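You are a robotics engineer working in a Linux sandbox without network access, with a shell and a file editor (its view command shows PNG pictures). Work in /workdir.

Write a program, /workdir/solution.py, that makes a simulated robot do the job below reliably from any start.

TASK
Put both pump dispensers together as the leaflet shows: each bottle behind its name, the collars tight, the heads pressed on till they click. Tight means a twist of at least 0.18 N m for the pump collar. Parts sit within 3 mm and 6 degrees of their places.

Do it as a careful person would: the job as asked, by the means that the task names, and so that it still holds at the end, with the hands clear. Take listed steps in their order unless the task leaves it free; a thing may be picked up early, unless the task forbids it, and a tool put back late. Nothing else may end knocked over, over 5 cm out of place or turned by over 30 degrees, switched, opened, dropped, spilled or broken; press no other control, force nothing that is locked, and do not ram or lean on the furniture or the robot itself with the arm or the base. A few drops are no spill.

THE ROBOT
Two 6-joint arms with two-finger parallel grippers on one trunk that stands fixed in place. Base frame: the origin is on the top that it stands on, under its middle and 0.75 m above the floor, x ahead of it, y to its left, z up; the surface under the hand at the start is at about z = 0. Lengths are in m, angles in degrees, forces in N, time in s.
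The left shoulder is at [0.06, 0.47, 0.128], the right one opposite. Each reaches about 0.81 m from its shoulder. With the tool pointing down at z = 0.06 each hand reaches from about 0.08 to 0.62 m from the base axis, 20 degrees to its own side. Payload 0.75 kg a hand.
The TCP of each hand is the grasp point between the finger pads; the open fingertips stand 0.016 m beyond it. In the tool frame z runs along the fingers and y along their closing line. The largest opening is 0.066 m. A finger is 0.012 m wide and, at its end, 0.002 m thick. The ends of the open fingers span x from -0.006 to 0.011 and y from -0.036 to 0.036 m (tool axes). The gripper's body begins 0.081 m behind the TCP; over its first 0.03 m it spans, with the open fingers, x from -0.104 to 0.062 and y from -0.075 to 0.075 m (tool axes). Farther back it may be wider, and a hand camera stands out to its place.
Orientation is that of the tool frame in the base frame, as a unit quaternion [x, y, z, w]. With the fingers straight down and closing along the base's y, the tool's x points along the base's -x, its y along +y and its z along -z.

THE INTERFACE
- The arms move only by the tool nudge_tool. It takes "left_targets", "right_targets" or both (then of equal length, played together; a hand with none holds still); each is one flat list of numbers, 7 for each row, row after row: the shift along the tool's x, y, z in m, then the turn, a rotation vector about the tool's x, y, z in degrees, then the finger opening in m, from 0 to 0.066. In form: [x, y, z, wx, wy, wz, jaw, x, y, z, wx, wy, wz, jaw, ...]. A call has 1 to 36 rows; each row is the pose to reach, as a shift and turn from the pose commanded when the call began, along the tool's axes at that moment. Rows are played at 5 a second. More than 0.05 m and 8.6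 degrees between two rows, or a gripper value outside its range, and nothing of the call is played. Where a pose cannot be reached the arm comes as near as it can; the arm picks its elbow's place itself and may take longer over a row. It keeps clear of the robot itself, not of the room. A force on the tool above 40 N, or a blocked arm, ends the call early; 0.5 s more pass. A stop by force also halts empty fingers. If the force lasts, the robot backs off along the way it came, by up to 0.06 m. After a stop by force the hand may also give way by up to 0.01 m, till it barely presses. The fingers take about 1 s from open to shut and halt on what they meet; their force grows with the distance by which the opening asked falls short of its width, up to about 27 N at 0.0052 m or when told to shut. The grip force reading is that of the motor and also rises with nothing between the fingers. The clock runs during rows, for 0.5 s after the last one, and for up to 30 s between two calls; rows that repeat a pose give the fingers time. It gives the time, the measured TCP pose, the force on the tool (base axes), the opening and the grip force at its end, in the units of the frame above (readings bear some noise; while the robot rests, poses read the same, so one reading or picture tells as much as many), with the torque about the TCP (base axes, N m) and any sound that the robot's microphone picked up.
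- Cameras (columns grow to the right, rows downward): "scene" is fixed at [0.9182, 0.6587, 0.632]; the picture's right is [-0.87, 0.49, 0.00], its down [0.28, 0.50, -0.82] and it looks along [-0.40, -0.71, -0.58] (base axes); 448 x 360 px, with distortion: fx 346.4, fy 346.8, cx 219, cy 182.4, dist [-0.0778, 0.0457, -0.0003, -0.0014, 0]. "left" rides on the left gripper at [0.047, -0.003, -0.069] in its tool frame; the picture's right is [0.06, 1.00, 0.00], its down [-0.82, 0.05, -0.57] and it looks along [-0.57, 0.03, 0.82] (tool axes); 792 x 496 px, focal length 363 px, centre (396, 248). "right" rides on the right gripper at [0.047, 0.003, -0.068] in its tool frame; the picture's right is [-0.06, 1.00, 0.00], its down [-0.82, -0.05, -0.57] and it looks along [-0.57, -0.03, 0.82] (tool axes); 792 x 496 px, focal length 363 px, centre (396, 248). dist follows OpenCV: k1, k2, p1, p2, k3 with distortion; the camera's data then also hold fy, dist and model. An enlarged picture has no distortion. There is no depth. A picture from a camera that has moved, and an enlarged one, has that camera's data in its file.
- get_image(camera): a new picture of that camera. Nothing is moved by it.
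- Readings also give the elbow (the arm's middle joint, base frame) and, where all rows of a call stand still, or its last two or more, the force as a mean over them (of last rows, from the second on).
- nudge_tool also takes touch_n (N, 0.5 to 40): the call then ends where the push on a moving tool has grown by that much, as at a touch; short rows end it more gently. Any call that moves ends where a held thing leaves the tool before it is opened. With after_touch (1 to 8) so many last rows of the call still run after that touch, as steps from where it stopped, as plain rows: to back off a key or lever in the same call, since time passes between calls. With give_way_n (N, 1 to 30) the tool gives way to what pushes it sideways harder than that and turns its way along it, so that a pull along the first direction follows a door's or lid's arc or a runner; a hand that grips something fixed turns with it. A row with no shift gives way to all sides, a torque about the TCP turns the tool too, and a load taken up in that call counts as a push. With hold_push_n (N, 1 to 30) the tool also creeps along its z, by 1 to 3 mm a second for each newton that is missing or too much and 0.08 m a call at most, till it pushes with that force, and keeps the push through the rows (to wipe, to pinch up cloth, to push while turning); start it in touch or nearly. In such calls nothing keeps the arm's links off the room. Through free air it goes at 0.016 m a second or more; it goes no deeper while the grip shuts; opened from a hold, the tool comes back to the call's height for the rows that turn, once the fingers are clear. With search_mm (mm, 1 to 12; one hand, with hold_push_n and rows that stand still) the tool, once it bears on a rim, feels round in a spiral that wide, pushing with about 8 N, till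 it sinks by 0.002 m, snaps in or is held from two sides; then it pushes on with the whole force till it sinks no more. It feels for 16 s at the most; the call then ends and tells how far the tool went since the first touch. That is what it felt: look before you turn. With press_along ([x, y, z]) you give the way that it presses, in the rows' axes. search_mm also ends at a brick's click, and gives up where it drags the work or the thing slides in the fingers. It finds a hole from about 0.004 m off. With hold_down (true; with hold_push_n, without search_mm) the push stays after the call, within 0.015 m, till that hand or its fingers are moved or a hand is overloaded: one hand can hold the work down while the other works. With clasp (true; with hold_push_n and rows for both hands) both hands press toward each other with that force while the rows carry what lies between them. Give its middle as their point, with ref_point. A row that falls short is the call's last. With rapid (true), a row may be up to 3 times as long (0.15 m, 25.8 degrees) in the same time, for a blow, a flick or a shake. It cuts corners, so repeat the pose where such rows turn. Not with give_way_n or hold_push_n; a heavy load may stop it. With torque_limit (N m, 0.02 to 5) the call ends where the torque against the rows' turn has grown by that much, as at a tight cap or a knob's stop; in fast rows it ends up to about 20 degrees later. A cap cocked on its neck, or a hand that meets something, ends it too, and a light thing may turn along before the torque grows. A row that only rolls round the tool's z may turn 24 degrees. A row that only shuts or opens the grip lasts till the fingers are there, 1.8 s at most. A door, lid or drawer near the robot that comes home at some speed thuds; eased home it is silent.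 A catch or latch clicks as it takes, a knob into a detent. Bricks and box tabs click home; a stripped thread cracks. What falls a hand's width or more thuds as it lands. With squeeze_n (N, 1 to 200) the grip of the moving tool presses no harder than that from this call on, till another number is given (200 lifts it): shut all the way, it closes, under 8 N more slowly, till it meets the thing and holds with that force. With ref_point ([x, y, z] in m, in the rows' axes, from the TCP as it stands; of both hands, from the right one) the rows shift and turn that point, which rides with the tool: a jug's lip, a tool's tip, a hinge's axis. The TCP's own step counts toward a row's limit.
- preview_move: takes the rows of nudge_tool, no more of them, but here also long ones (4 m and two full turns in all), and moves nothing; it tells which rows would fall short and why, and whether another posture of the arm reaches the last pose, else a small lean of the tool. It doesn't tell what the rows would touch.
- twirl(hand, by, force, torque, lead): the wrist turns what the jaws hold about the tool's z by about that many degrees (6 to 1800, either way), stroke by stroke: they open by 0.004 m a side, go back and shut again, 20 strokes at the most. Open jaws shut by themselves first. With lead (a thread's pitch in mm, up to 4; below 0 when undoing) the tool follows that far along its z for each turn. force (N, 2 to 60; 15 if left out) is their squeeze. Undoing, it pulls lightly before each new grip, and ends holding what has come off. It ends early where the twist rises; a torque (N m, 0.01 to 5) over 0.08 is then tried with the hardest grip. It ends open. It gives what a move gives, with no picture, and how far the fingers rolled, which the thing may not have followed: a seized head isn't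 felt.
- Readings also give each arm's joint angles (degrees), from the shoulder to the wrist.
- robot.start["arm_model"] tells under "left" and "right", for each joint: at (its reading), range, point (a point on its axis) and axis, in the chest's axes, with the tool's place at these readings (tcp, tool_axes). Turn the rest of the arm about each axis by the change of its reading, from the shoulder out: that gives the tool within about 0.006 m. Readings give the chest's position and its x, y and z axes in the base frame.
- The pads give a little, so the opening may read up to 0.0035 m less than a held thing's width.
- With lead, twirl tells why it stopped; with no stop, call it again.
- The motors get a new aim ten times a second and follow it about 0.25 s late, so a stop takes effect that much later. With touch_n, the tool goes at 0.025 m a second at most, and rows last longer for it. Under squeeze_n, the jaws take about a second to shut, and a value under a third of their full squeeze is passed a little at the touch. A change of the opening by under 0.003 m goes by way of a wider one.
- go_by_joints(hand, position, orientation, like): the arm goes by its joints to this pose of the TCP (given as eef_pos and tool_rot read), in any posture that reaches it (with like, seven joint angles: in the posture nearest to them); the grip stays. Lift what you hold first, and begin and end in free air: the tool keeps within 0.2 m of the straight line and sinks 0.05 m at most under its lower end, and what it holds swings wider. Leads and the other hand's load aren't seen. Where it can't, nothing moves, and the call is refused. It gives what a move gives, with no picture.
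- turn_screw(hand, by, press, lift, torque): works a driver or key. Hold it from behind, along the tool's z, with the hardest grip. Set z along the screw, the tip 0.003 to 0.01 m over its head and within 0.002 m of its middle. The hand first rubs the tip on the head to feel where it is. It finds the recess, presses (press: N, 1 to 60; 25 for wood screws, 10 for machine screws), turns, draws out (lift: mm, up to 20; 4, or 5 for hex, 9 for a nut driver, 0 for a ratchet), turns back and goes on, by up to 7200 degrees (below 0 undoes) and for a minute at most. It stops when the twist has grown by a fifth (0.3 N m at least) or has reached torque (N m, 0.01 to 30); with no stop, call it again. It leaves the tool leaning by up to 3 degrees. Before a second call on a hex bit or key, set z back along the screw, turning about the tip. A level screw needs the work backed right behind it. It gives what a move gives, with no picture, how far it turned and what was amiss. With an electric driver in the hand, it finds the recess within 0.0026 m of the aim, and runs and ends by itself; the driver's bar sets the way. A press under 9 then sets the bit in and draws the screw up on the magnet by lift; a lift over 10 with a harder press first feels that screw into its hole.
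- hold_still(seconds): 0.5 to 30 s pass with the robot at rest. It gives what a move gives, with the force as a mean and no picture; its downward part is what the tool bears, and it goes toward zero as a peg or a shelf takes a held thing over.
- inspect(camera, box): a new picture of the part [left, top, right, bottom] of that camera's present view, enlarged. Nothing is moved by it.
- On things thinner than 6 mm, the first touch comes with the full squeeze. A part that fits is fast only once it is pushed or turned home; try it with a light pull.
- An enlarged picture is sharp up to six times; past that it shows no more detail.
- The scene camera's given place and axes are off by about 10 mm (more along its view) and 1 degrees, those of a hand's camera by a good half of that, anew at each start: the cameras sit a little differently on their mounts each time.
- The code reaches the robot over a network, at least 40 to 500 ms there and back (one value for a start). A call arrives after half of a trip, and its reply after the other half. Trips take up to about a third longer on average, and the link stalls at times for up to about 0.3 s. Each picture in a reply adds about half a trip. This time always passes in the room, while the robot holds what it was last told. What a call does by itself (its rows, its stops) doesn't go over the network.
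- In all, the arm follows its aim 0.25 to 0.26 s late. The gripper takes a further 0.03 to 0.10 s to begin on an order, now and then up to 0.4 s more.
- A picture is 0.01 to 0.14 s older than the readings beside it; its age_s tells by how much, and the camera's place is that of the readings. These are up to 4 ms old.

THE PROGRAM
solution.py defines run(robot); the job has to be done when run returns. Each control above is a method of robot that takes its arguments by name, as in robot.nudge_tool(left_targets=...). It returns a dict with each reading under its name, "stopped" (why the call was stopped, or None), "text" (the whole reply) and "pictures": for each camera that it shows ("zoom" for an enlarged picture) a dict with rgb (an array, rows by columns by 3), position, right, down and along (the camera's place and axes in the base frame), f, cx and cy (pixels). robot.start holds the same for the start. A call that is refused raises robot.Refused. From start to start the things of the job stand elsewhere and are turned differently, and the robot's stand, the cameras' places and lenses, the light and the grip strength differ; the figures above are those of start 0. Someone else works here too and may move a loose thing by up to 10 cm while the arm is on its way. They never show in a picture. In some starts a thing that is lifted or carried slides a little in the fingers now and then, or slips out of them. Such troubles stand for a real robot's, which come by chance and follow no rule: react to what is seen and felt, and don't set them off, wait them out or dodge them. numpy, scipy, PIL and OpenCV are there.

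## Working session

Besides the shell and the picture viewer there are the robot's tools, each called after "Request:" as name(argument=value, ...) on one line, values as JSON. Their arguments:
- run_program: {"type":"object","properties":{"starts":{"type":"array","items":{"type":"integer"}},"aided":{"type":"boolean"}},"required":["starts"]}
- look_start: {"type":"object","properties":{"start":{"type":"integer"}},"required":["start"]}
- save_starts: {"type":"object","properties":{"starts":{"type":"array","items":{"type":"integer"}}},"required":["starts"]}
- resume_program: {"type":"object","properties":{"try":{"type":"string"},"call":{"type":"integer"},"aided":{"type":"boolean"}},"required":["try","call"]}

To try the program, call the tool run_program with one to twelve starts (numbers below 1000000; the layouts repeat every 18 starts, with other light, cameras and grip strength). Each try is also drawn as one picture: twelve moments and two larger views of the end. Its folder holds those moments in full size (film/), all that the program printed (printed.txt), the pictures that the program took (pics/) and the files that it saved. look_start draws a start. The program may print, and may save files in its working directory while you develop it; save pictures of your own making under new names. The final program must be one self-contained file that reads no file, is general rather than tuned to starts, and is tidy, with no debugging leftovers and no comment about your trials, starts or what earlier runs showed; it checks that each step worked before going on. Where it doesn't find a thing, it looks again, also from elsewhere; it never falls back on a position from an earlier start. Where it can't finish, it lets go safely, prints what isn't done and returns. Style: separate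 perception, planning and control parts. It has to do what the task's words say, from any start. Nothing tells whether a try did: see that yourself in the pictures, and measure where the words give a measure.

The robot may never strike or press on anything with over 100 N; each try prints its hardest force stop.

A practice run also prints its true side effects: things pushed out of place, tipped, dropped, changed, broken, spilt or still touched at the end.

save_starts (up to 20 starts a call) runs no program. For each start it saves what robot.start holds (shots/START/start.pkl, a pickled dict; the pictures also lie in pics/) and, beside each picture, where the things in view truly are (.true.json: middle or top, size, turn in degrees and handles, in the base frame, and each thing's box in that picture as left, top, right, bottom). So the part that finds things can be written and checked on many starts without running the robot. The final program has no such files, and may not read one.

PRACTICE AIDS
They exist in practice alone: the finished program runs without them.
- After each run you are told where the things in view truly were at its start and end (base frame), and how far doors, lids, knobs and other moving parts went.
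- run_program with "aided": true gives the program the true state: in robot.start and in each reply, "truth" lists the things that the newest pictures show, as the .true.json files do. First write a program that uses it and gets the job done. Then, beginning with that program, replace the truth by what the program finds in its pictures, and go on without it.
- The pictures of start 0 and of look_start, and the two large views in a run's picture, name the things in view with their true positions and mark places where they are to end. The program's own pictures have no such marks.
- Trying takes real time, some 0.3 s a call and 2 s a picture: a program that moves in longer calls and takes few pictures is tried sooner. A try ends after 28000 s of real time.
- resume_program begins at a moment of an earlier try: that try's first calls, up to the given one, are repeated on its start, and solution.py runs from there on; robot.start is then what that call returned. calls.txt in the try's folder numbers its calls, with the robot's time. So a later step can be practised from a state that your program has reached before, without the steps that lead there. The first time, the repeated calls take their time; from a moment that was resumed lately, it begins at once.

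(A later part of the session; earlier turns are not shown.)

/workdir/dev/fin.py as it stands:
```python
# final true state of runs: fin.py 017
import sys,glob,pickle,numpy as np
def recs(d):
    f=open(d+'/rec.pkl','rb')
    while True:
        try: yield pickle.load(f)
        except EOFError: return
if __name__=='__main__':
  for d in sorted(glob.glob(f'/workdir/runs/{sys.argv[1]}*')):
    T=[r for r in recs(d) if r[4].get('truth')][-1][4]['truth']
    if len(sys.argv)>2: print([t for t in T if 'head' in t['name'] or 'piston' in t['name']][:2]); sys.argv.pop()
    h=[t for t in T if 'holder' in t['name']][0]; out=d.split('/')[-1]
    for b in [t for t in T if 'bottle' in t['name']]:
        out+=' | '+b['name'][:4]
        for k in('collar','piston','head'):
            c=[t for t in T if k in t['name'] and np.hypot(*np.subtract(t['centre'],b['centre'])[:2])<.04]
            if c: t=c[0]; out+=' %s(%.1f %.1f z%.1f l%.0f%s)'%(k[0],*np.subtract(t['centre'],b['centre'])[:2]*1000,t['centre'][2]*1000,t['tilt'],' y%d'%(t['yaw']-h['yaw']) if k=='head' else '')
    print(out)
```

Request:
run_program(starts=[18,19,20,21,23,25,27,29,32,33,34,35], aided=true)

```text
start 18: the program ran to its end; ended at 1164 s after 694 calls; force stops 0; side effects: none; picture: runs/020_start18/film.png
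truly, at the start (base frame, m): dispenser holder middle [0.451, 0.005, 0.019], turned 75.0 degrees; soap bottle middle [0.45, -0.352, 0.06], turned 92.0 degrees; neck seal middle [0.437, -0.252, 0.013], turned -88.0 degrees; pump barrel middle [0.535, -0.349, 0.062], turned -88.0 degrees; valve ball middle [0.507, -0.25, 0.027], turned -88.0 degrees; pump spring middle [0.582, -0.247, 0.021], turned -88.0 degrees; pump piston middle [0.605, -0.347, 0.03], turned -88.0 degrees; hand rub bottle middle [0.415, 0.294, 0.06], turned 96.0 degrees; neck seal middle [0.416, 0.194, 0.013], turned -84.0 degrees; pump barrel middle [0.499, 0.304, 0.062], turned -84.0 degrees; pump spring middle [0.56, 0.21, 0.021], turned -84.0 degrees; pump piston middle [0.569, 0.312, 0.03], turned -84.0 degrees; pump collar middle [0.664, -0.245, 0.022], turned -88.0 degrees; pump head middle [0.679, -0.344, 0.019], turned 92.0 degrees; pump collar middle [0.641, 0.219, 0.022], turned -84.0 degrees; pump head middle [0.642, 0.32, 0.019], turned 96.0 degrees
truly, at the end (base frame, m): dispenser holder middle [0.439, 0.009, 0.019], turned 76.0 degrees; soap bottle middle [0.427, -0.036, 0.064], turned 76.0 degrees; pump piston middle [0.426, -0.036, 0.139], turned -11.0 degrees; hand rub bottle middle [0.45, 0.053, 0.064], turned 76.0 degrees; pump piston middle [0.45, 0.052, 0.139], turned -52.0 degrees; pump collar middle [0.427, -0.036, 0.119], turned -74.0 degrees; pump head middle [0.443, -0.039, 0.162], turned 76.0 degrees; pump collar middle [0.45, 0.053, 0.119], turned -133.0 degrees; pump head middle [0.465, 0.046, 0.163], turned 72.0 degrees; hand rub pump board middle [0.524, 0.256, 0.042], turned 96.0 degrees; soap pump board middle [0.554, -0.298, 0.042], turned 92.0 degrees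; napkin middle [0.383, -0.464, 0.02], its own corners [[0.359, -0.443, 0.001], [0.495, -0.436, 0.02], [0.465, -0.482, 0.064], [0.242, -0.484, 0.006]], 21% lying open; checked towel middle [0.346, 0.5, 0.023], its own corners [[0.341, 0.494, 0.001], [0.275, 0.428, 0.006], [0.381, 0.494, 0.03], [0.477, 0.477, 0.001]], 20% lying open; dispenser leaflet middle [0.214, 0.009, 0.133], turned 97.0 degrees

start 19: the program ran to its end; ended at 1329 s after 691 calls; force stops 0; side effects: none; picture: runs/020_start19/film.png
truly, at the start (base frame, m): dispenser holder middle [0.43, 0.028, 0.019], turned 115.0 degrees; soap bottle middle [0.435, -0.316, 0.06], turned 86.0 degrees; neck seal middle [0.432, -0.216, 0.013], turned -94.0 degrees; pump barrel middle [0.52, -0.322, 0.062], turned -94.0 degrees; valve ball middle [0.502, -0.221, 0.027], turned -94.0 degrees; pump spring middle [0.577, -0.226, 0.021], turned -94.0 degrees; pump piston middle [0.59, -0.327, 0.03], turned -94.0 degrees; hand rub bottle middle [0.447, 0.366, 0.06], turned 92.0 degrees; neck seal middle [0.44, 0.266, 0.013], turned -88.0 degrees; pump barrel middle [0.532, 0.369, 0.062], turned -88.0 degrees; valve ball middle [0.51, 0.268, 0.027], turned -88.0 degrees; pump spring middle [0.585, 0.27, 0.021], turned -88.0 degrees; pump piston middle [0.602, 0.371, 0.03], turned -88.0 degrees; pump collar middle [0.659, -0.232, 0.022], turned -94.0 degrees; pump head middle [0.663, -0.332, 0.019], turned 86.0 degrees; pump collar middle [0.667, 0.273, 0.022], turned -88.0 degrees
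truly, at the end (base frame, m): dispenser holder middle [0.44, 0.021, 0.019], turned 105.0 degrees; soap bottle middle [0.452, -0.024, 0.064], turned 105.0 degrees; pump piston middle [0.452, -0.024, 0.139], turned -115.0 degrees; hand rub bottle middle [0.428, 0.066, 0.064], turned 105.0 degrees; pump piston middle [0.429, 0.066, 0.139], turned -145.0 degrees; pump collar middle [0.452, -0.024, 0.119], turned -65.0 degrees; pump head middle [0.467, -0.021, 0.163], turned 105.0 degrees; pump collar middle [0.428, 0.066, 0.119], turned -119.0 degrees; pump head middle [0.444, 0.069, 0.164], turned 104.0 degrees; soap pump board middle [0.544, -0.274, 0.042], turned 86.0 degrees; hand rub pump board middle [0.553, 0.319, 0.042], turned 92.0 degrees; napkin middle [0.383, -0.464, 0.02], its own corners [[0.359, -0.443, 0.001], [0.495, -0.436, 0.02], [0.465, -0.482, 0.064], [0.242, -0.484, 0.006]], 21% lying open; checked towel middle [0.346, 0.5, 0.023], its own corners [[0.341, 0.494, 0.001], [0.275, 0.428, 0.006], [0.381, 0.494, 0.03], [0.477, 0.477, 0.001]], 20% lying open; dispenser leaflet middle [0.189, -0.069, 0.133], turned 83.0 degrees

start 20: the program ran to its end; ended at 1117 s after 685 calls; force stops 0; side effects: none; picture: runs/020_start20/film.png
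truly, at the start (base frame, m): dispenser holder middle [0.558, -0.02, 0.019], turned 123.0 degrees; soap bottle middle [0.452, -0.347, 0.06], turned 100.0 degrees; neck seal middle [0.425, -0.25, 0.013], turned -80.0 degrees; pump barrel middle [0.536, -0.332, 0.062], turned -80.0 degrees; valve ball middle [0.494, -0.238, 0.027], turned -80.0 degrees; pump spring middle [0.568, -0.225, 0.021], turned -80.0 degrees; pump piston middle [0.605, -0.32, 0.03], turned -80.0 degrees; hand rub bottle middle [0.442, 0.315, 0.06], turned 93.0 degrees; neck seal middle [0.438, 0.215, 0.013], turned -87.0 degrees; pump barrel middle [0.527, 0.32, 0.062], turned -87.0 degrees; pump spring middle [0.583, 0.223, 0.021], turned -87.0 degrees; pump piston middle [0.597, 0.324, 0.03], turned -87.0 degrees; pump collar middle [0.649, -0.211, 0.022], turned -80.0 degrees; pump head middle [0.678, -0.307, 0.019], turned 100.0 degrees; pump collar middle [0.665, 0.228, 0.022], turned -87.0 degrees; pump head middle [0.671, 0.328, 0.019], turned 93.0 degrees
truly, at the end (base frame, m): dispenser holder middle [0.543, -0.021, 0.019], turned 121.0 degrees; soap bottle middle [0.566, -0.061, 0.064], turned 121.0 degrees; pump piston middle [0.567, -0.061, 0.139], turned -50.0 degrees; hand rub bottle middle [0.519, 0.018, 0.064], turned 122.0 degrees; pump piston middle [0.52, 0.019, 0.139], turned -80.0 degrees; pump collar middle [0.566, -0.061, 0.119], turned -41.0 degrees; pump head middle [0.581, -0.052, 0.162], turned 120.0 degrees; pump collar middle [0.519, 0.018, 0.119], turned -99.0 degrees; pump head middle [0.535, 0.027, 0.162], turned 122.0 degrees; soap pump board middle [0.546, -0.28, 0.042], turned 100.0 degrees; hand rub pump board middle [0.55, 0.271, 0.042], turned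 93.0 degrees; napkin middle [0.383, -0.464, 0.02], its own corners [[0.359, -0.443, 0.001], [0.495, -0.436, 0.02], [0.465, -0.482, 0.064], [0.242, -0.484, 0.006]], 21% lying open; checked towel middle [0.346, 0.5, 0.023], its own corners [[0.341, 0.494, 0.001], [0.275, 0.428, 0.006], [0.381, 0.494, 0.03], [0.477, 0.477, 0.001]], 20% lying open; dispenser leaflet middle [0.199, -0.015, 0.133], turned 93.0 degrees

start 21: the program ran to its end; ended at 1151 s after 722 calls; force stops 0; side effects: none; picture: runs/020_start21/film.png
truly, at the start (base frame, m): dispenser holder middle [0.619, -0.003, 0.019], turned 108.0 degrees; soap bottle middle [0.447, -0.327, 0.06], turned 88.0 degrees; neck seal middle [0.441, -0.227, 0.013], turned -92.0 degrees; pump barrel middle [0.532, -0.33, 0.062], turned -92.0 degrees; pump spring middle [0.586, -0.232, 0.021], turned -92.0 degrees; pump piston middle [0.602, -0.333, 0.03], turned -92.0 degrees; hand rub bottle middle [0.447, 0.368, 0.06], turned 89.0 degrees; neck seal middle [0.436, 0.268, 0.013], turned -91.0 degrees; pump barrel middle [0.532, 0.367, 0.062], turned -91.0 degrees; valve ball middle [0.506, 0.267, 0.027], turned -91.0 degrees; pump spring middle [0.581, 0.266, 0.021], turned -91.0 degrees; pump piston middle [0.602, 0.366, 0.03], turned -91.0 degrees; pump collar middle [0.668, -0.235, 0.022], turned -92.0 degrees; pump head middle [0.676, -0.336, 0.019], turned 88.0 degrees; pump collar middle [0.663, 0.265, 0.022], turned -91.0 degrees; pump head middle [0.676, 0.365, 0.019], turned 89.0 degrees
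truly, at the end (base frame, m): dispenser holder middle [0.631, 0.002, 0.019], turned 106.0 degrees; soap bottle middle [0.644, -0.043, 0.064], turned 106.0 degrees; pump piston middle [0.644, -0.043, 0.139], turned -69.0 degrees; hand rub bottle middle [0.618, 0.046, 0.064], turned 107.0 degrees; pump piston middle [0.619, 0.046, 0.139], turned -159.0 degrees; pump collar middle [0.644, -0.043, 0.119], turned -64.0 degrees; pump head middle [0.66, -0.037, 0.162], turned 107.0 degrees; pump collar middle [0.618, 0.046, 0.119], turned -114.0 degrees; pump head middle [0.635, 0.05, 0.163], turned 104.0 degrees; hand rub pump board middle [0.551, 0.316, 0.042], turned 89.0 degrees; soap pump board middle [0.554, -0.281, 0.042], turned 88.0 degrees; napkin middle [0.383, -0.464, 0.02], its own corners [[0.359, -0.443, 0.001], [0.495, -0.436, 0.02], [0.465, -0.482, 0.064], [0.242, -0.484, 0.006]], 21% lying open; checked towel middle [0.346, 0.5, 0.023], its own corners [[0.341, 0.494, 0.001], [0.275, 0.428, 0.006], [0.381, 0.494, 0.03], [0.477, 0.477, 0.001]], 20% lying open; dispenser leaflet middle [0.205, 0.051, 0.133], turned 98.0 degrees

start 23: the program ran to its end; ended at 1092 s after 655 calls; force stops 0; side effects: none; picture: runs/020_start23/film.png
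truly, at the start (base frame, m): dispenser holder middle [0.445, -0.021, 0.019], turned 128.0 degrees; soap bottle middle [0.446, -0.34, 0.06], turned 91.0 degrees; neck seal middle [0.433, -0.24, 0.013], turned -89.0 degrees; pump barrel middle [0.531, -0.338, 0.062], turned -89.0 degrees; valve ball middle [0.503, -0.238, 0.027], turned -89.0 degrees; pump spring middle [0.578, -0.237, 0.021], turned -89.0 degrees; pump piston middle [0.6, -0.336, 0.03], turned -89.0 degrees; hand rub bottle middle [0.432, 0.285, 0.06], turned 105.0 degrees; neck seal middle [0.449, 0.186, 0.013], turned -75.0 degrees; pump barrel middle [0.514, 0.308, 0.062], turned -75.0 degrees; valve ball middle [0.516, 0.205, 0.027], turned -75.0 degrees; pump spring middle [0.589, 0.224, 0.021], turned -75.0 degrees; pump piston middle [0.582, 0.326, 0.03], turned -75.0 degrees; pump collar middle [0.66, -0.235, 0.022], turned -89.0 degrees; pump head middle [0.674, -0.334, 0.019], turned 91.0 degrees; pump collar middle [0.668, 0.246, 0.022], turned -75.0 degrees
truly, at the end (base frame, m): dispenser holder middle [0.452, -0.027, 0.019], turned 122.0 degrees; soap bottle middle [0.476, -0.066, 0.064], turned 122.0 degrees; pump piston middle [0.476, -0.066, 0.139], turned 20.0 degrees; hand rub bottle middle [0.428, 0.013, 0.064], turned 121.0 degrees; pump piston middle [0.429, 0.013, 0.139], turned -81.0 degrees; pump collar middle [0.476, -0.066, 0.119], turned -39.0 degrees; pump head middle [0.488, -0.056, 0.163], turned 122.0 degrees; pump collar middle [0.428, 0.013, 0.119], turned -82.0 degrees; pump head middle [0.442, 0.02, 0.163], turned 121.0 degrees; soap pump board middle [0.549, -0.287, 0.042], turned 91.0 degrees; hand rub pump board middle [0.547, 0.265, 0.042], turned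 105.0 degrees; napkin middle [0.383, -0.464, 0.02], its own corners [[0.359, -0.443, 0.001], [0.495, -0.436, 0.02], [0.465, -0.482, 0.064], [0.242, -0.484, 0.006]], 21% lying open; checked towel middle [0.346, 0.5, 0.023], its own corners [[0.341, 0.494, 0.001], [0.275, 0.428, 0.006], [0.381, 0.494, 0.03], [0.477, 0.477, 0.001]], 20% lying open; dispenser leaflet middle [0.198, 0.014, 0.133], turned 101.0 degrees

start 25: the program ran to its end; ended at 1061 s after 604 calls; force stops 0; side effects: none; picture: runs/020_start25/film.png
truly, at the start (base frame, m): dispenser holder middle [0.493, 0.004, 0.019], turned 77.0 degrees; soap bottle middle [0.442, -0.321, 0.06], turned 89.0 degrees; neck seal middle [0.433, -0.221, 0.013], turned -91.0 degrees; pump barrel middle [0.527, -0.322, 0.062], turned -91.0 degrees; valve ball middle [0.503, -0.222, 0.027], turned -91.0 degrees; pump spring middle [0.578, -0.223, 0.021], turned -91.0 degrees; pump piston middle [0.597, -0.323, 0.03], turned -91.0 degrees; hand rub bottle middle [0.465, 0.375, 0.06], turned 90.0 degrees; neck seal middle [0.456, 0.275, 0.013], turned -90.0 degrees; pump barrel middle [0.55, 0.375, 0.062], turned -90.0 degrees; pump spring middle [0.601, 0.276, 0.021], turned -90.0 degrees; pump piston middle [0.62, 0.376, 0.03], turned -90.0 degrees; pump collar middle [0.66, -0.224, 0.022], turned -91.0 degrees; pump head middle [0.67, -0.324, 0.019], turned 89.0 degrees; pump collar middle [0.683, 0.276, 0.022], turned -90.0 degrees; pump head middle [0.694, 0.376, 0.019], turned 90.0 degrees
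truly, at the end (base frame, m): dispenser holder middle [0.485, 0.003, 0.019], turned 78.0 degrees; soap bottle middle [0.476, -0.042, 0.064], turned 78.0 degrees; pump piston middle [0.476, -0.043, 0.139], turned -82.0 degrees; hand rub bottle middle [0.494, 0.048, 0.064], turned 77.0 degrees; pump piston middle [0.495, 0.048, 0.139], turned -175.0 degrees; pump collar middle [0.476, -0.042, 0.119], turned -84.0 degrees; pump head middle [0.492, -0.046, 0.162], turned 79.0 degrees; pump collar middle [0.494, 0.048, 0.119], turned -135.0 degrees; pump head middle [0.511, 0.045, 0.162], turned 76.0 degrees; soap pump board middle [0.547, -0.272, 0.042], turned 89.0 degrees; hand rub pump board middle [0.57, 0.325, 0.042], turned 90.0 degrees; napkin middle [0.383, -0.464, 0.02], its own corners [[0.359, -0.443, 0.001], [0.495, -0.436, 0.02], [0.465, -0.482, 0.064], [0.242, -0.484, 0.006]], 21% lying open; checked towel middle [0.346, 0.5, 0.023], its own corners [[0.341, 0.494, 0.001], [0.275, 0.428, 0.006], [0.381, 0.494, 0.03], [0.477, 0.477, 0.001]], 20% lying open; dispenser leaflet middle [0.207, -0.021, 0.133], turned 78.0 degrees

start 27: the program ran to its end; ended at 1313 s after 637 calls; force stops 0; side effects: none; picture: runs/020_start27/film.png
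truly, at the start (base frame, m): dispenser holder middle [0.427, -0.011, 0.019], turned 64.0 degrees; soap bottle middle [0.458, -0.34, 0.06], turned 94.0 degrees; neck seal middle [0.442, -0.24, 0.013], turned -86.0 degrees; pump barrel middle [0.543, -0.334, 0.062], turned -86.0 degrees; valve ball middle [0.512, -0.236, 0.027], turned -86.0 degrees; pump spring middle [0.586, -0.231, 0.021], turned -86.0 degrees; pump piston middle [0.613, -0.33, 0.03], turned -86.0 degrees; hand rub bottle middle [0.443, 0.291, 0.06], turned 99.0 degrees; neck seal middle [0.45, 0.191, 0.013], turned -81.0 degrees; pump barrel middle [0.527, 0.305, 0.062], turned -80.0 degrees; pump spring middle [0.593, 0.215, 0.021], turned -81.0 degrees; pump piston middle [0.596, 0.317, 0.03], turned -81.0 degrees; pump collar middle [0.668, -0.226, 0.022], turned -86.0 degrees; pump head middle [0.686, -0.325, 0.019], turned 94.0 degrees; pump collar middle [0.674, 0.228, 0.022], turned -81.0 degrees; pump head middle [0.669, 0.329, 0.019], turned 99.0 degrees
truly, at the end (base frame, m): dispenser holder middle [0.428, -0.014, 0.019], turned 68.0 degrees; soap bottle middle [0.411, -0.057, 0.064], turned 68.0 degrees; pump piston middle [0.411, -0.057, 0.139], turned -35.0 degrees; hand rub bottle middle [0.445, 0.028, 0.064], turned 66.0 degrees; pump piston middle [0.446, 0.028, 0.139], turned -127.0 degrees; pump collar middle [0.411, -0.057, 0.119], turned -94.0 degrees; pump head middle [0.427, -0.064, 0.162], turned 68.0 degrees; pump collar middle [0.445, 0.028, 0.119], turned -137.0 degrees; pump head middle [0.46, 0.021, 0.163], turned 66.0 degrees; soap pump board middle [0.56, -0.283, 0.042], turned 94.0 degrees; hand rub pump board middle [0.555, 0.259, 0.042], turned 99.0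 degrees; napkin middle [0.383, -0.464, 0.02], its own corners [[0.359, -0.443, 0.001], [0.495, -0.436, 0.02], [0.465, -0.482, 0.064], [0.242, -0.484, 0.006]], 21% lying open; checked towel middle [0.346, 0.5, 0.023], its own corners [[0.341, 0.494, 0.001], [0.275, 0.428, 0.006], [0.381, 0.494, 0.03], [0.477, 0.477, 0.001]], 20% lying open; dispenser leaflet middle [0.189, -0.07, 0.133], turned 93.0 degrees

start 29: the program ran to its end; ended at 1576 s after 803 calls; force stops 0; side effects: none; picture: runs/020_start29/film.png
truly, at the start (base frame, m): dispenser holder middle [0.522, -0.065, 0.019], turned 88.0 degrees; soap bottle middle [0.449, -0.347, 0.06], turned 90.0 degrees; neck seal middle [0.439, -0.247, 0.013], turned -90.0 degrees; pump barrel middle [0.534, -0.347, 0.062], turned -90.0 degrees; valve ball middle [0.509, -0.247, 0.027], turned -90.0 degrees; pump spring middle [0.584, -0.247, 0.021], turned -90.0 degrees; pump piston middle [0.604, -0.347, 0.03], turned -90.0 degrees; hand rub bottle middle [0.417, 0.293, 0.06], turned 90.0 degrees; neck seal middle [0.407, 0.193, 0.013], turned -90.0 degrees; pump barrel middle [0.502, 0.293, 0.062], turned -90.0 degrees; pump piston middle [0.572, 0.293, 0.03], turned -90.0 degrees; pump collar middle [0.666, -0.247, 0.022], turned -90.0 degrees; pump head middle [0.678, -0.347, 0.019], turned 90.0 degrees; pump collar middle [0.634, 0.193, 0.022], turned -90.0 degrees; pump head middle [0.646, 0.293, 0.019], turned 90.0 degrees; dispenser leaflet middle [0.194, -0.074, 0.133], turned 81.0 degrees
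truly, at the end (base frame, m): dispenser holder middle [0.519, -0.063, 0.019], turned 90.0 degrees; soap bottle middle [0.518, -0.109, 0.064], turned 90.0 degrees; pump piston middle [0.519, -0.109, 0.139], turned -9.0 degrees; hand rub bottle middle [0.519, -0.016, 0.064], turned 90.0 degrees; pump piston middle [0.519, -0.016, 0.139], turned -103.0 degrees; pump collar middle [0.518, -0.109, 0.119], turned -71.0 degrees; pump head middle [0.538, -0.109, 0.161], turned 91.0 degrees; pump collar middle [0.519, -0.016, 0.119], turned -124.0 degrees; pump head middle [0.536, -0.017, 0.162], turned 89.0 degrees; hand rub pump board middle [0.522, 0.243, 0.042], turned 90.0 degrees; soap pump board middle [0.554, -0.297, 0.042], turned 90.0 degrees; napkin middle [0.383, -0.464, 0.02], its own corners [[0.359, -0.443, 0.001], [0.495, -0.436, 0.02], [0.465, -0.482, 0.064], [0.242, -0.484, 0.006]], 21% lying open; checked towel middle [0.346, 0.5, 0.023], its own corners [[0.341, 0.494, 0.001], [0.275, 0.428, 0.006], [0.381, 0.494, 0.03], [0.477, 0.477, 0.001]], 20% lying open; dispenser leaflet middle [0.194, -0.074, 0.133], turned 81.0 degrees

start 32: the program ran to its end; ended at 1289 s after 755 calls; force stops 0; side effects: none; picture: runs/020_start32/film.png
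truly, at the start (base frame, m): dispenser holder middle [0.619, -0.062, 0.019], turned 80.0 degrees; soap bottle middle [0.443, -0.334, 0.06], turned 87.0 degrees; neck seal middle [0.438, -0.234, 0.013], turned -93.0 degrees; pump barrel middle [0.528, -0.338, 0.062], turned -93.0 degrees; valve ball middle [0.508, -0.237, 0.027], turned -93.0 degrees; pump spring middle [0.583, -0.241, 0.021], turned -93.0 degrees; pump piston middle [0.598, -0.341, 0.03], turned -93.0 degrees; hand rub bottle middle [0.444, 0.357, 0.06], turned 80.0 degrees; neck seal middle [0.417, 0.261, 0.013], turned -100.0 degrees; pump barrel middle [0.527, 0.343, 0.062], turned -100.0 degrees; pump spring middle [0.56, 0.236, 0.021], turned -100.0 degrees; pump piston middle [0.596, 0.331, 0.03], turned -100.0 degrees; pump collar middle [0.665, -0.245, 0.022], turned -93.0 degrees; pump head middle [0.672, -0.345, 0.019], turned 87.0 degrees; pump collar middle [0.641, 0.222, 0.022], turned -100.0 degrees; pump head middle [0.669, 0.319, 0.019], turned 80.0 degrees
truly, at the end (base frame, m): dispenser holder middle [0.613, -0.062, 0.019], turned 84.0 degrees; soap bottle middle [0.608, -0.108, 0.064], turned 83.0 degrees; neck seal middle [0.608, -0.108, 0.115], turned -87.0 degrees; pump piston middle [0.607, -0.108, 0.139], turned -86.0 degrees; hand rub bottle middle [0.619, -0.017, 0.064], turned -6.0 degrees; neck seal middle [0.618, -0.017, 0.115], turned -127.0 degrees; pump piston middle [0.619, -0.017, 0.139], turned -114.0 degrees; pump collar middle [0.608, -0.108, 0.119], turned -88.0 degrees; pump head middle [0.623, -0.11, 0.163], turned 82.0 degrees; pump collar middle [0.619, -0.017, 0.119], turned -145.0 degrees; pump head middle [0.634, -0.02, 0.163], turned 80.0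 degrees; hand rub pump board middle [0.539, 0.29, 0.042], turned 80.0 degrees; soap pump board middle [0.551, -0.289, 0.042], turned 87.0 degrees; napkin middle [0.383, -0.464, 0.02], its own corners [[0.359, -0.443, 0.001], [0.495, -0.436, 0.02], [0.465, -0.482, 0.064], [0.242, -0.484, 0.006]], 21% lying open; checked towel middle [0.346, 0.5, 0.023], its own corners [[0.341, 0.494, 0.001], [0.275, 0.428, 0.006], [0.381, 0.494, 0.03], [0.477, 0.477, 0.001]], 20% lying open; dispenser leaflet middle [0.208, -0.059, 0.133], turned 82.0 degrees
Gave up: the left arm does not reach that far.
Not done: setting the left head straight.

start 33: the program ran to its end; ended at 75 s after 41 calls; force stops 0; side effects: none; picture: runs/020_start33/film.png
truly, at the start (base frame, m): dispenser holder middle [0.614, -0.045, 0.019], turned 96.0 degrees; soap bottle middle [0.452, -0.338, 0.06], turned 88.0 degrees; neck seal middle [0.446, -0.237, 0.013], turned -92.0 degrees; pump barrel middle [0.537, -0.341, 0.062], turned -92.0 degrees; valve ball middle [0.516, -0.24, 0.027], turned -92.0 degrees; pump spring middle [0.591, -0.243, 0.021], turned -92.0 degrees; pump piston middle [0.607, -0.343, 0.03], turned -92.0 degrees; hand rub bottle middle [0.425, 0.28, 0.06], turned 108.0 degrees; neck seal middle [0.447, 0.182, 0.013], turned -72.0 degrees; pump barrel middle [0.506, 0.307, 0.062], turned -72.0 degrees; pump spring middle [0.585, 0.228, 0.021], turned -72.0 degrees; pump piston middle [0.572, 0.329, 0.03], turned -72.0 degrees; pump collar middle [0.673, -0.246, 0.022], turned -92.0 degrees; pump head middle [0.681, -0.346, 0.019], turned 88.0 degrees; pump collar middle [0.663, 0.253, 0.022], turned -72.0 degrees; pump head middle [0.642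, 0.352, 0.019], turned 108.0 degrees
truly, at the end (base frame, m): dispenser holder middle [0.614, -0.045, 0.019], turned 96.0 degrees; soap bottle middle [0.452, -0.338, 0.06], turned 88.0 degrees; neck seal middle [0.446, -0.237, 0.013], turned -92.0 degrees; pump barrel middle [0.537, -0.341, 0.062], turned -92.0 degrees; valve ball middle [0.516, -0.24, 0.027], turned -92.0 degrees; pump spring middle [0.591, -0.243, 0.021], turned -92.0 degrees; pump piston middle [0.607, -0.343, 0.03], turned -92.0 degrees; hand rub bottle middle [0.425, 0.28, 0.06], turned 108.0 degrees; neck seal middle [0.447, 0.182, 0.013], turned -72.0 degrees; pump barrel middle [0.506, 0.307, 0.062], turned -72.0 degrees; valve ball middle [0.513, 0.204, 0.027], turned -72.0 degrees; pump spring middle [0.585, 0.228, 0.021], turned -72.0 degrees; pump piston middle [0.572, 0.329, 0.03], turned -72.0 degrees; pump collar middle [0.673, -0.246, 0.022], turned -92.0 degrees; pump head middle [0.681, -0.346, 0.019], turned 88.0 degrees; pump collar middle [0.663, 0.253, 0.022], turned -72.0 degrees
Gave up: the holder cannot be gripped where it stands.
Not done: fitting the right bottle, fitting the right seal, fitting the right barrel, fitting the right ball, fitting the right spring, fitting the right piston, fitting the right collar, fitting the right head, tightening the right collar, setting the right head straight, fitting the left bottle, fitting the left seal, fitting the left barrel, fitting the left ball, fitting the left spring, fitting the left piston, fitting the left collar, fitting the left head, tightening the left collar, setting the left head straight.

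start 34: the program ran to its end; ended at 1177 s after 720 calls; force stops 0; side effects: none; picture: runs/020_start34/film.png
truly, at the start (base frame, m): dispenser holder middle [0.547, 0.015, 0.019], turned 90.0 degrees; soap bottle middle [0.453, -0.344, 0.06], turned 92.0 degrees; neck seal middle [0.438, -0.244, 0.013], turned -88.0 degrees; pump barrel middle [0.538, -0.34, 0.062], turned -88.0 degrees; valve ball middle [0.508, -0.241, 0.027], turned -88.0 degrees; pump spring middle [0.583, -0.238, 0.021], turned -88.0 degrees; pump piston middle [0.607, -0.337, 0.03], turned -88.0 degrees; hand rub bottle middle [0.43, 0.301, 0.06], turned 93.0 degrees; neck seal middle [0.426, 0.201, 0.013], turned -87.0 degrees; pump barrel middle [0.515, 0.306, 0.062], turned -87.0 degrees; valve ball middle [0.496, 0.204, 0.027], turned -87.0 degrees; pump spring middle [0.57, 0.209, 0.021], turned -87.0 degrees; pump piston middle [0.585, 0.309, 0.03], turned -87.0 degrees; pump collar middle [0.665, -0.235, 0.022], turned -88.0 degrees; pump head middle [0.681, -0.334, 0.019], turned 92.0 degrees; pump collar middle [0.652, 0.213, 0.022], turned -87.0 degrees
truly, at the end (base frame, m): dispenser holder middle [0.547, 0.015, 0.019], turned 91.0 degrees; soap bottle middle [0.548, -0.031, 0.064], turned 90.0 degrees; pump piston middle [0.548, -0.032, 0.139], turned -8.0 degrees; hand rub bottle middle [0.545, 0.06, 0.064], turned 91.0 degrees; pump piston middle [0.546, 0.06, 0.139], turned -97.0 degrees; pump collar middle [0.548, -0.031, 0.119], turned -74.0 degrees; pump head middle [0.564, -0.032, 0.162], turned 90.0 degrees; pump collar middle [0.545, 0.06, 0.119], turned -121.0 degrees; pump head middle [0.564, 0.059, 0.162], turned 92.0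 degrees; hand rub pump board middle [0.538, 0.257, 0.042], turned 93.0 degrees; soap pump board middle [0.555, -0.289, 0.042], turned 92.0 degrees; napkin middle [0.383, -0.464, 0.02], its own corners [[0.359, -0.443, 0.001], [0.495, -0.436, 0.02], [0.465, -0.482, 0.064], [0.242, -0.484, 0.006]], 21% lying open; checked towel middle [0.346, 0.5, 0.023], its own corners [[0.341, 0.494, 0.001], [0.275, 0.428, 0.006], [0.381, 0.494, 0.03], [0.477, 0.477, 0.001]], 20% lying open; dispenser leaflet middle [0.226, -0.106, 0.133], turned 85.0 degrees

start 35: the program ran to its end; ended at 1202 s after 653 calls; force stops 0; side effects: none; picture: runs/020_start35/film.png
truly, at the start (base frame, m): dispenser holder middle [0.535, -0.008, 0.019], turned 92.0 degrees; soap bottle middle [0.462, -0.327, 0.06], turned 92.0 degrees; neck seal middle [0.448, -0.227, 0.013], turned -88.0 degrees; pump barrel middle [0.547, -0.324, 0.062], turned -88.0 degrees; valve ball middle [0.518, -0.225, 0.027], turned -88.0 degrees; pump spring middle [0.593, -0.222, 0.021], turned -88.0 degrees; pump piston middle [0.617, -0.321, 0.03], turned -88.0 degrees; hand rub bottle middle [0.416, 0.314, 0.06], turned 91.0 degrees; neck seal middle [0.408, 0.214, 0.013], turned -89.0 degrees; pump barrel middle [0.501, 0.316, 0.062], turned -89.0 degrees; valve ball middle [0.478, 0.216, 0.027], turned -89.0 degrees; pump spring middle [0.553, 0.217, 0.021], turned -89.0 degrees; pump piston middle [0.571, 0.318, 0.03], turned -89.0 degrees; pump collar middle [0.675, -0.219, 0.022], turned -88.0 degrees; pump head middle [0.69, -0.319, 0.019], turned 92.0 degrees; pump collar middle [0.635, 0.219, 0.022], turned -89.0 degrees
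truly, at the end (base frame, m): dispenser holder middle [0.536, -0.009, 0.019], turned 93.0 degrees; soap bottle middle [0.539, -0.055, 0.064], turned 92.0 degrees; pump piston middle [0.539, -0.055, 0.139], turned -74.0 degrees; hand rub bottle middle [0.533, 0.038, 0.064], turned 93.0 degrees; pump piston middle [0.534, 0.038, 0.139], turned -105.0 degrees; pump collar middle [0.539, -0.055, 0.119], turned -78.0 degrees; pump head middle [0.554, -0.055, 0.163], turned 93.0 degrees; pump collar middle [0.533, 0.038, 0.119], turned -129.0 degrees; pump head middle [0.551, 0.039, 0.162], turned 94.0 degrees; hand rub pump board middle [0.522, 0.267, 0.042], turned 91.0 degrees; soap pump board middle [0.565, -0.273, 0.042], turned 92.0 degrees; napkin middle [0.383, -0.464, 0.02], its own corners [[0.359, -0.443, 0.001], [0.495, -0.436, 0.02], [0.465, -0.482, 0.064], [0.242, -0.484, 0.006]], 21% lying open; checked towel middle [0.346, 0.5, 0.023], its own corners [[0.341, 0.494, 0.001], [0.275, 0.428, 0.006], [0.381, 0.494, 0.03], [0.477, 0.477, 0.001]], 20% lying open; dispenser leaflet middle [0.205, -0.059, 0.133], turned 84.0 degrees
```

```bash
cd /workdir/dev; cp -r src src_020; python3 fin.py 020 2>&1 | cut -c1-220; for d in ../runs/020*; do grep -H "TROUBLE\|heard: thud\|Traceback" $d/log.txt | grep -v "torque grew" | cut -c13-170; done; tail -12 ../runs/020_start33/log.txt | cut -c1-200
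```

```text
020_start18 | soap c(0.0 0.0 z119.0 l0) p(-1.0 0.0 z139.0 l3) h(16.0 -3.0 z162.0 l3 y0) | hand c(0.0 0.0 z119.0 l0) p(0.0 -1.0 z139.0 l3) h(15.0 -7.0 z163.0 l2 y-4)
020_start19 | soap c(0.0 0.0 z119.0 l0) p(0.0 0.0 z139.0 l3) h(15.0 3.0 z163.0 l1 y0) | hand c(0.0 0.0 z119.0 l0) p(1.0 0.0 z139.0 l2) h(16.0 3.0 z164.0 l1 y-1)
020_start20 | soap c(0.0 0.0 z119.0 l0) p(1.0 0.0 z139.0 l2) h(15.0 9.0 z162.0 l3 y-1) | hand c(0.0 0.0 z119.0 l0) p(1.0 1.0 z139.0 l3) h(16.0 9.0 z162.0 l2 y1)
020_start21 | soap c(0.0 0.0 z119.0 l0) p(0.0 0.0 z139.0 l3) h(16.0 6.0 z162.0 l3 y1) | hand c(0.0 0.0 z119.0 l0) p(1.0 0.0 z139.0 l4) h(17.0 4.0 z163.0 l1 y-2)
020_start23 | soap c(0.0 0.0 z119.0 l0) p(0.0 0.0 z139.0 l3) h(12.0 10.0 z163.0 l2 y0) | hand c(0.0 0.0 z119.0 l0) p(1.0 0.0 z139.0 l3) h(14.0 7.0 z163.0 l2 y-1)
020_start25 | soap c(0.0 0.0 z119.0 l0) p(0.0 -1.0 z139.0 l2) h(16.0 -4.0 z162.0 l2 y1) | hand c(0.0 0.0 z119.0 l0) p(1.0 0.0 z139.0 l2) h(17.0 -3.0 z162.0 l2 y-2)
020_start27 | soap c(0.0 0.0 z119.0 l0) p(0.0 0.0 z139.0 l5) h(16.0 -7.0 z162.0 l3 y0) | hand c(0.0 0.0 z119.0 l0) p(1.0 0.0 z139.0 l1) h(15.0 -7.0 z163.0 l1 y-2)
020_start29 | soap c(0.0 0.0 z119.0 l0) p(1.0 0.0 z139.0 l7) h(20.0 0.0 z161.0 l7 y1) | hand c(0.0 0.0 z119.0 l0) p(0.0 0.0 z139.0 l3) h(17.0 -1.0 z162.0 l3 y-1)
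020_start32 | soap c(0.0 0.0 z119.0 l0) p(-1.0 0.0 z139.0 l1) h(15.0 -2.0 z163.0 l2 y-2) | hand c(0.0 0.0 z119.0 l0) p(0.0 0.0 z139.0 l1) h(15.0 -3.0 z163.0 l4 y-4)
020_start33 | soap | hand
020_start34 | soap c(0.0 0.0 z119.0 l0) p(0.0 -1.0 z139.0 l3) h(16.0 -1.0 z162.0 l1 y-1) | hand c(0.0 0.0 z119.0 l0) p(1.0 0.0 z139.0 l5) h(19.0 -1.0 z162.0 l5 y1)
020_start35 | soap c(0.0 0.0 z119.0 l0) p(0.0 0.0 z139.0 l3) h(15.0 0.0 z163.0 l1 y0) | hand c(0.0 0.0 z119.0 l0) p(1.0 0.0 z139.0 l4) h(18.0 1.0 z162.0 l3 y1)
start20/log.txt:  52    80 TROUBLE the holder has moved
start29/log.txt: 698  1377 TROUBLE the head does not stay straight
start32/log.txt: 710  1196 TROUBLE the head does not show on its dispenser
start32/log.txt: 733  1242 TROUBLE the left arm does not reach that far
start32/log.txt: 738  1251 TROUBLE the left arm does not reach that far
start32/log.txt: 743  1261 TROUBLE the left arm does not reach that far
start32/log.txt: 748  1272 TROUBLE the left arm does not reach that far
start32/log.txt: 753  1282 TROUBLE the left arm does not reach that far
start33/log.txt:  41    74 TROUBLE the holder cannot be gripped where it stands
  18    29 locate see_tray tray (457.8 -335.8 7.7 y-4.2 l1.7) sc 0.64 n 704 - 0.5s
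  20    33 locate see_tray tray (462.3 -338.4 8.9 y-2.2 l0.2) sc 0.60 n 648 - 
  27    42 find_mount 0.90 [-5.18  7.96  1.16] 0.7s
  29    46 locate see_tray tray (426.9 280.6 6.5 y15.4 l0.6) sc 0.70 n 872 - 1.2s
  31    50 locate see_tray tray (428.7 286.5 10.6 y15.3 l0.7) sc 0.73 n 709 - 0.5s
  33    54 locate see_tray tray (427.5 280.9 9.2 y18.0 l0.3) sc 0.71 n 785 - 
  35    58 locate see_tray tray (425.5 281.4 8.8 y18.4 l0.0) sc 0.70 n 665 - 
  37    62 search_holder (623.7 -45.4 0.0 y5.7 l0.0)TRUE(614 -45 z0..38 y6 l0) 2.8s
  39    68 search_holder (623.9 -45.4 0.0 y5.8 l0.0)TRUE(614 -45 z0..38 y6 l0) 2.1s
  41    74 TROUBLE the holder cannot be gripped where it stands
  42    74 straighten_heads END ['fitting the right bottle', 'fitting the right seal', 'fitting the right barrel', 'fitting the right ball', 'fitting the right spring', 'fitting the right piston', 'fi
  42    74 cpu 14.123586489
```

```bash
cd /workdir/dev && for d in ../runs/020*; do echo $d; grep "see_head\|^.\{11\}grip_holder" $d/log.txt | sed -E 's/z[0-9]+\.\.[0-9]+ //g; s/c\([^)]*\)//g; s/p\([-0-9]+ [-0-9]+ y[-0-9]+ /p(/g; s/h\([-0-9]+ [-0-9]+ /h(/g' | cut -c1-150; done
```

```text
../runs/020_start18
 656  1099 grip_holder  p(l8) h(y1 l5) h(y0 l0) |  p(l3) h(y-3 l2) h(y0 l0) 0.8s
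 671  1123 see_head right [ 2.2   0.12  0.04 -2.07  4.64  1.52]  p(l7) h(y-13 l5) h(y-14 l0) 1.1s
 686  1147 see_head right [-0.13 -0.21  0.01 -2.1   1.67  0.61]  p(l3) h(y-14 l3) h(y-14 l0) 1.2s
 692  1159 see_head left [-1.   -0.12  0.    1.42 -0.24 -2.95]  p(l3) h(y-18 l2) h(y-14 l0) 1.2s
../runs/020_start19
 650  1249 grip_holder  p(l4) h(y0 l2) h(y1 l0) |  p(l1) h(y1 l1) h(y1 l0) 0.8s
 661  1274 see_head right [ 2.1  -3.42  0.1   5.12  5.79 -1.2 ]  p(l8) h(y14 l8) h(y15 l0) 1.3s
 683  1310 see_head right [-0.73 -1.48  0.    0.98 -0.64  0.09]  p(l3) h(y15 l1) h(y15 l0) 1.2s
 689  1323 see_head left [ 1.08 -0.74  0.   -0.54  0.   -0.46]  p(l2) h(y14 l1) h(y15 l0) 1.1s
../runs/020_start20
 666  1081 grip_holder  p(l2) h(y5 l2) h(y5 l0) |  p(l3) h(y5 l2) h(y5 l0) 0.9s
 677  1101 see_head right [ 0.02  0.06  0.01 -1.87  1.41 -0.71]  p(l2) h(y30 l3) h(y31 l0) 1.2s
 683  1112 see_head left [1.38 0.37 0.01 0.28 2.   0.92]  p(l3) h(y32 l2) h(y31 l0) 1.6s
../runs/020_start21
 669  1061 grip_holder  p(l2) h(y4 l1) h(y3 l0) |  p(l4) h(y2 l2) h(y3 l0) 0.8s
 684  1088 see_head right [ 0.98  1.19  0.01 -1.51  1.43 -0.  ]  p(l3) h(y17 l3) h(y16 l0) 1.3s
 690  1099 see_head left [ 2.67  0.35  0.03 -0.27  4.01  1.46]  p(l7) h(y17 l5) h(y16 l0) 1.1s
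 706  1123 see_head left [ 2.36  0.07  0.03 -0.96  3.89 -0.46]  p(l7) h(y15 l5) h(y16 l0) 1.1s
 720  1146 see_head left [ 1.16  0.51  0.   -1.51 -0.58 -1.49]  p(l4) h(y14 l1) h(y16 l0) 1.3s
../runs/020_start23
 599  1003 grip_holder  p(l7) h(y4 l6) h(y2 l0) |  p(l3) h(y3 l2) h(y2 l0) 0.8s
 614  1029 see_head right [-0.04  2.46  0.07 -6.19  2.2   2.81]  p(l7) h(y35 l7) h(y32 l0) 1.2s
 628  1050 see_head right [-0.34  2.57  0.06 -5.49  1.86  0.21]  p(l6) h(y33 l6) h(y32 l0) 1.1s
 647  1076 see_head right [-1.52  0.97  0.01 -1.48 -1.19 -0.25]  p(l3) h(y32 l2) h(y32 l0) 1.1s
 653  1087 see_head left [-0.38 -0.1   0.01  1.52 -1.38 -0.03]  p(l3) h(y31 l2) h(y32 l0) 1.2s
../runs/020_start25
 585  1025 grip_holder  p(l1) h(y-8 l1) h(y-8 l0) |  p(l0) h(y-9 l0) h(y-8 l0) 0.9s
 596  1045 see_head right [-0.29 -1.07  0.    0.54  1.64  0.21]  p(l2) h(y-11 l2) h(y-12 l0) 1.2s
 602  1056 see_head left [ 0.83  0.69  0.   -0.34  1.47 -2.19]  p(l2) h(y-14 l2) h(y-12 l0) 1.2s
../runs/020_start27
 604  1239 grip_holder  p(l7) h(y-4 l6) h(y-3 l0) |  p(l1) h(y-4 l0) h(y-3 l0) 0.9s
 615  1264 see_head right [ 1.54 -2.93  0.06  3.66  4.77  0.2 ]  p(l7) h(y-22 l6) h(y-22 l0) 1.4s
 629  1292 see_head right [ 1.35 -1.31  0.01  1.57  2.2  -0.08]  p(l5) h(y-22 l3) h(y-22 l0) 1.2s
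 635  1306 see_head left [ 0.23 -0.4   0.   -0.44 -0.21 -1.74]  p(l1) h(y-24 l1) h(y-22 l0) 1.5s
../runs/020_start29
 600  1190 grip_holder  p(l8) h(y0 l6) h(y0 l0) |  p(l3) h(y-1 l1) h(y0 l0) 0.8s
 611  1214 see_head right [ 2.31 -3.3   0.06  2.3   5.53 -1.39]  p(l8) h(y-2 l6) h(y0 l0) 1.2s
 625  1240 see_head right [ 1.95 -1.18  0.04  0.68  4.92  0.38]  p(l6) h(y0 l5) h(y0 l0) 1.7s
 637  1264 see_head right [ 0.91 -0.98  0.02 -1.13  3.68  0.4 ]  p(l4) h(y0 l4) h(y0 l0) 1.2s
 650  1290 see_head right [ 1.7  -1.52  0.08 -1.32  6.59  0.48]  p(l7) h(y0 l7) h(y0 l0) 1.2s
 665  1317 see_head right [ 1.75 -1.32  0.05 -0.09  5.4   0.85]  p(l6) h(y0 l5) h(y0 l0) 1.7s
 687  1354 see_head right [ 2.21 -0.8   0.08 -1.92  6.62  0.25]  p(l7) h(y0 l7) h(y0 l0) 1.8s
 705  1390 see_head right [ 1.18 -0.22  0.03 -2.22  3.87  0.33]  p(l4) h(y0 l4) h(y0 l0) 1.2s
 720  1417 see_head right [ 0.99 -1.43  0.03 -1.07  4.27  0.48]  p(l5) h(y0 l4) h(y0 l0) 1.1s
 737  1446 see_head right [ 2.26 -1.17  0.08 -1.76  6.65 -0.05]  p(l8) h(y0 l7) h(y0 l0) 1.2s
 750  1471 see_head right [ 1.36 -1.09  0.05 -1.67  4.98  0.45]  p(l5) h(y0 l5) h(y0 l0) 1.3s
 764  1498 see_head right [ 1.15  0.15  0.02 -0.35  3.24  0.71]  p(l4) h(y0 l3) h(y0 l0) 1.5s
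 770  1511 see_head left [ 2.49  0.08  0.05  2.02  5.19 -0.65]  p(l7) h(y-1 l6) h(y0 l0) 1.2s
 787  1542 see_head left [ 2.04 -0.3   0.05  1.53  5.51  0.31]  p(l7) h(y-1 l6) h(y0 l0) 1.2s
 801  1569 see_head left [ 0.45  0.78  0.01  1.39  2.13 -0.01]  p(l3) h(y-1 l3) h(y0 l0) 1.5s
../runs/020_start32
 655  1108 grip_holder  p(l3) h(y3 l1) h(y2 l0) |  p(l1) h(y3 l0) h(y2 l0) 1.0s
 666  1131 see_head right [ 1.45 -3.42  0.07  4.24  4.69 -1.31]  p(l8) h(y-8 l7) h(y-6 l0) 1.1s
 679  1152 see_head right [-2.05 -0.13  0.01 -1.65 -1.89 -1.96]  p(l2) h(y-8 l2) h(y-6 l0) 1.2s
 685  1163 see_head left [ 1.86  1.    0.12  0.83  8.38 -1.37]  p(l9) h(y-8 l9) h(y-6 l0) 1.1s
 717  1215 see_head left [ 3.01  3.02  0.01  1.73  1.79 15.23]  p(l8) h(y10 l3) h(y-6 l0) 1.2s
../runs/020_start33
../runs/020_start34
 642  1052 grip_holder  p(l2) h(y1 l0) h(y2 l0) |  p(l6) h(y2 l5) h(y2 l0) 0.9s
 653  1072 see_head right [-0.51 -1.8   0.    0.18  0.31 -2.19]  p(l2) h(y0 l1) h(y1 l0) 1.3s
 659  1083 see_head left [ 2.36  1.61  0.05 -2.86  4.41  0.45]  p(l6) h(y2 l6) h(y1 l0) 1.1s
 672  1103 see_head left [ 2.01  1.49  0.03 -2.82  2.91  0.65]  p(l5) h(y2 l4) h(y1 l0) 1.1s
 689  1127 see_head left [ 2.09  1.53  0.03 -3.04  2.72 -0.2 ]  p(l5) h(y1 l4) h(y1 l0) 1.6s
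 703  1149 see_head left [ 1.24  1.38  0.03 -3.25  2.27  1.35]  p(l4) h(y2 l4) h(y1 l0) 1.2s
 718  1172 see_head left [ 1.66 -0.58  0.02  0.47  3.65  1.07]  p(l5) h(y2 l5) h(y1 l0) 1.6s
../runs/020_start35
 616  1133 grip_holder  p(l3) h(y4 l1) h(y3 l0) |  p(l6) h(y3 l5) h(y3 l0) 0.8s
 627  1155 see_head right [-0.44 -0.65  0.    1.18 -0.28 -0.8 ]  p(l3) h(y3 l1) h(y3 l0) 1.1s
 633  1167 see_head left [ 2.15  2.71  0.06 -3.43  4.79  0.88]  p(l7) h(y4 l6) h(y3 l0) 1.1s
 651  1196 see_head left [ 1.32  1.02  0.02 -1.76  2.48  0.28]  p(l4) h(y4 l3) h(y3 l0) 1.4s
```

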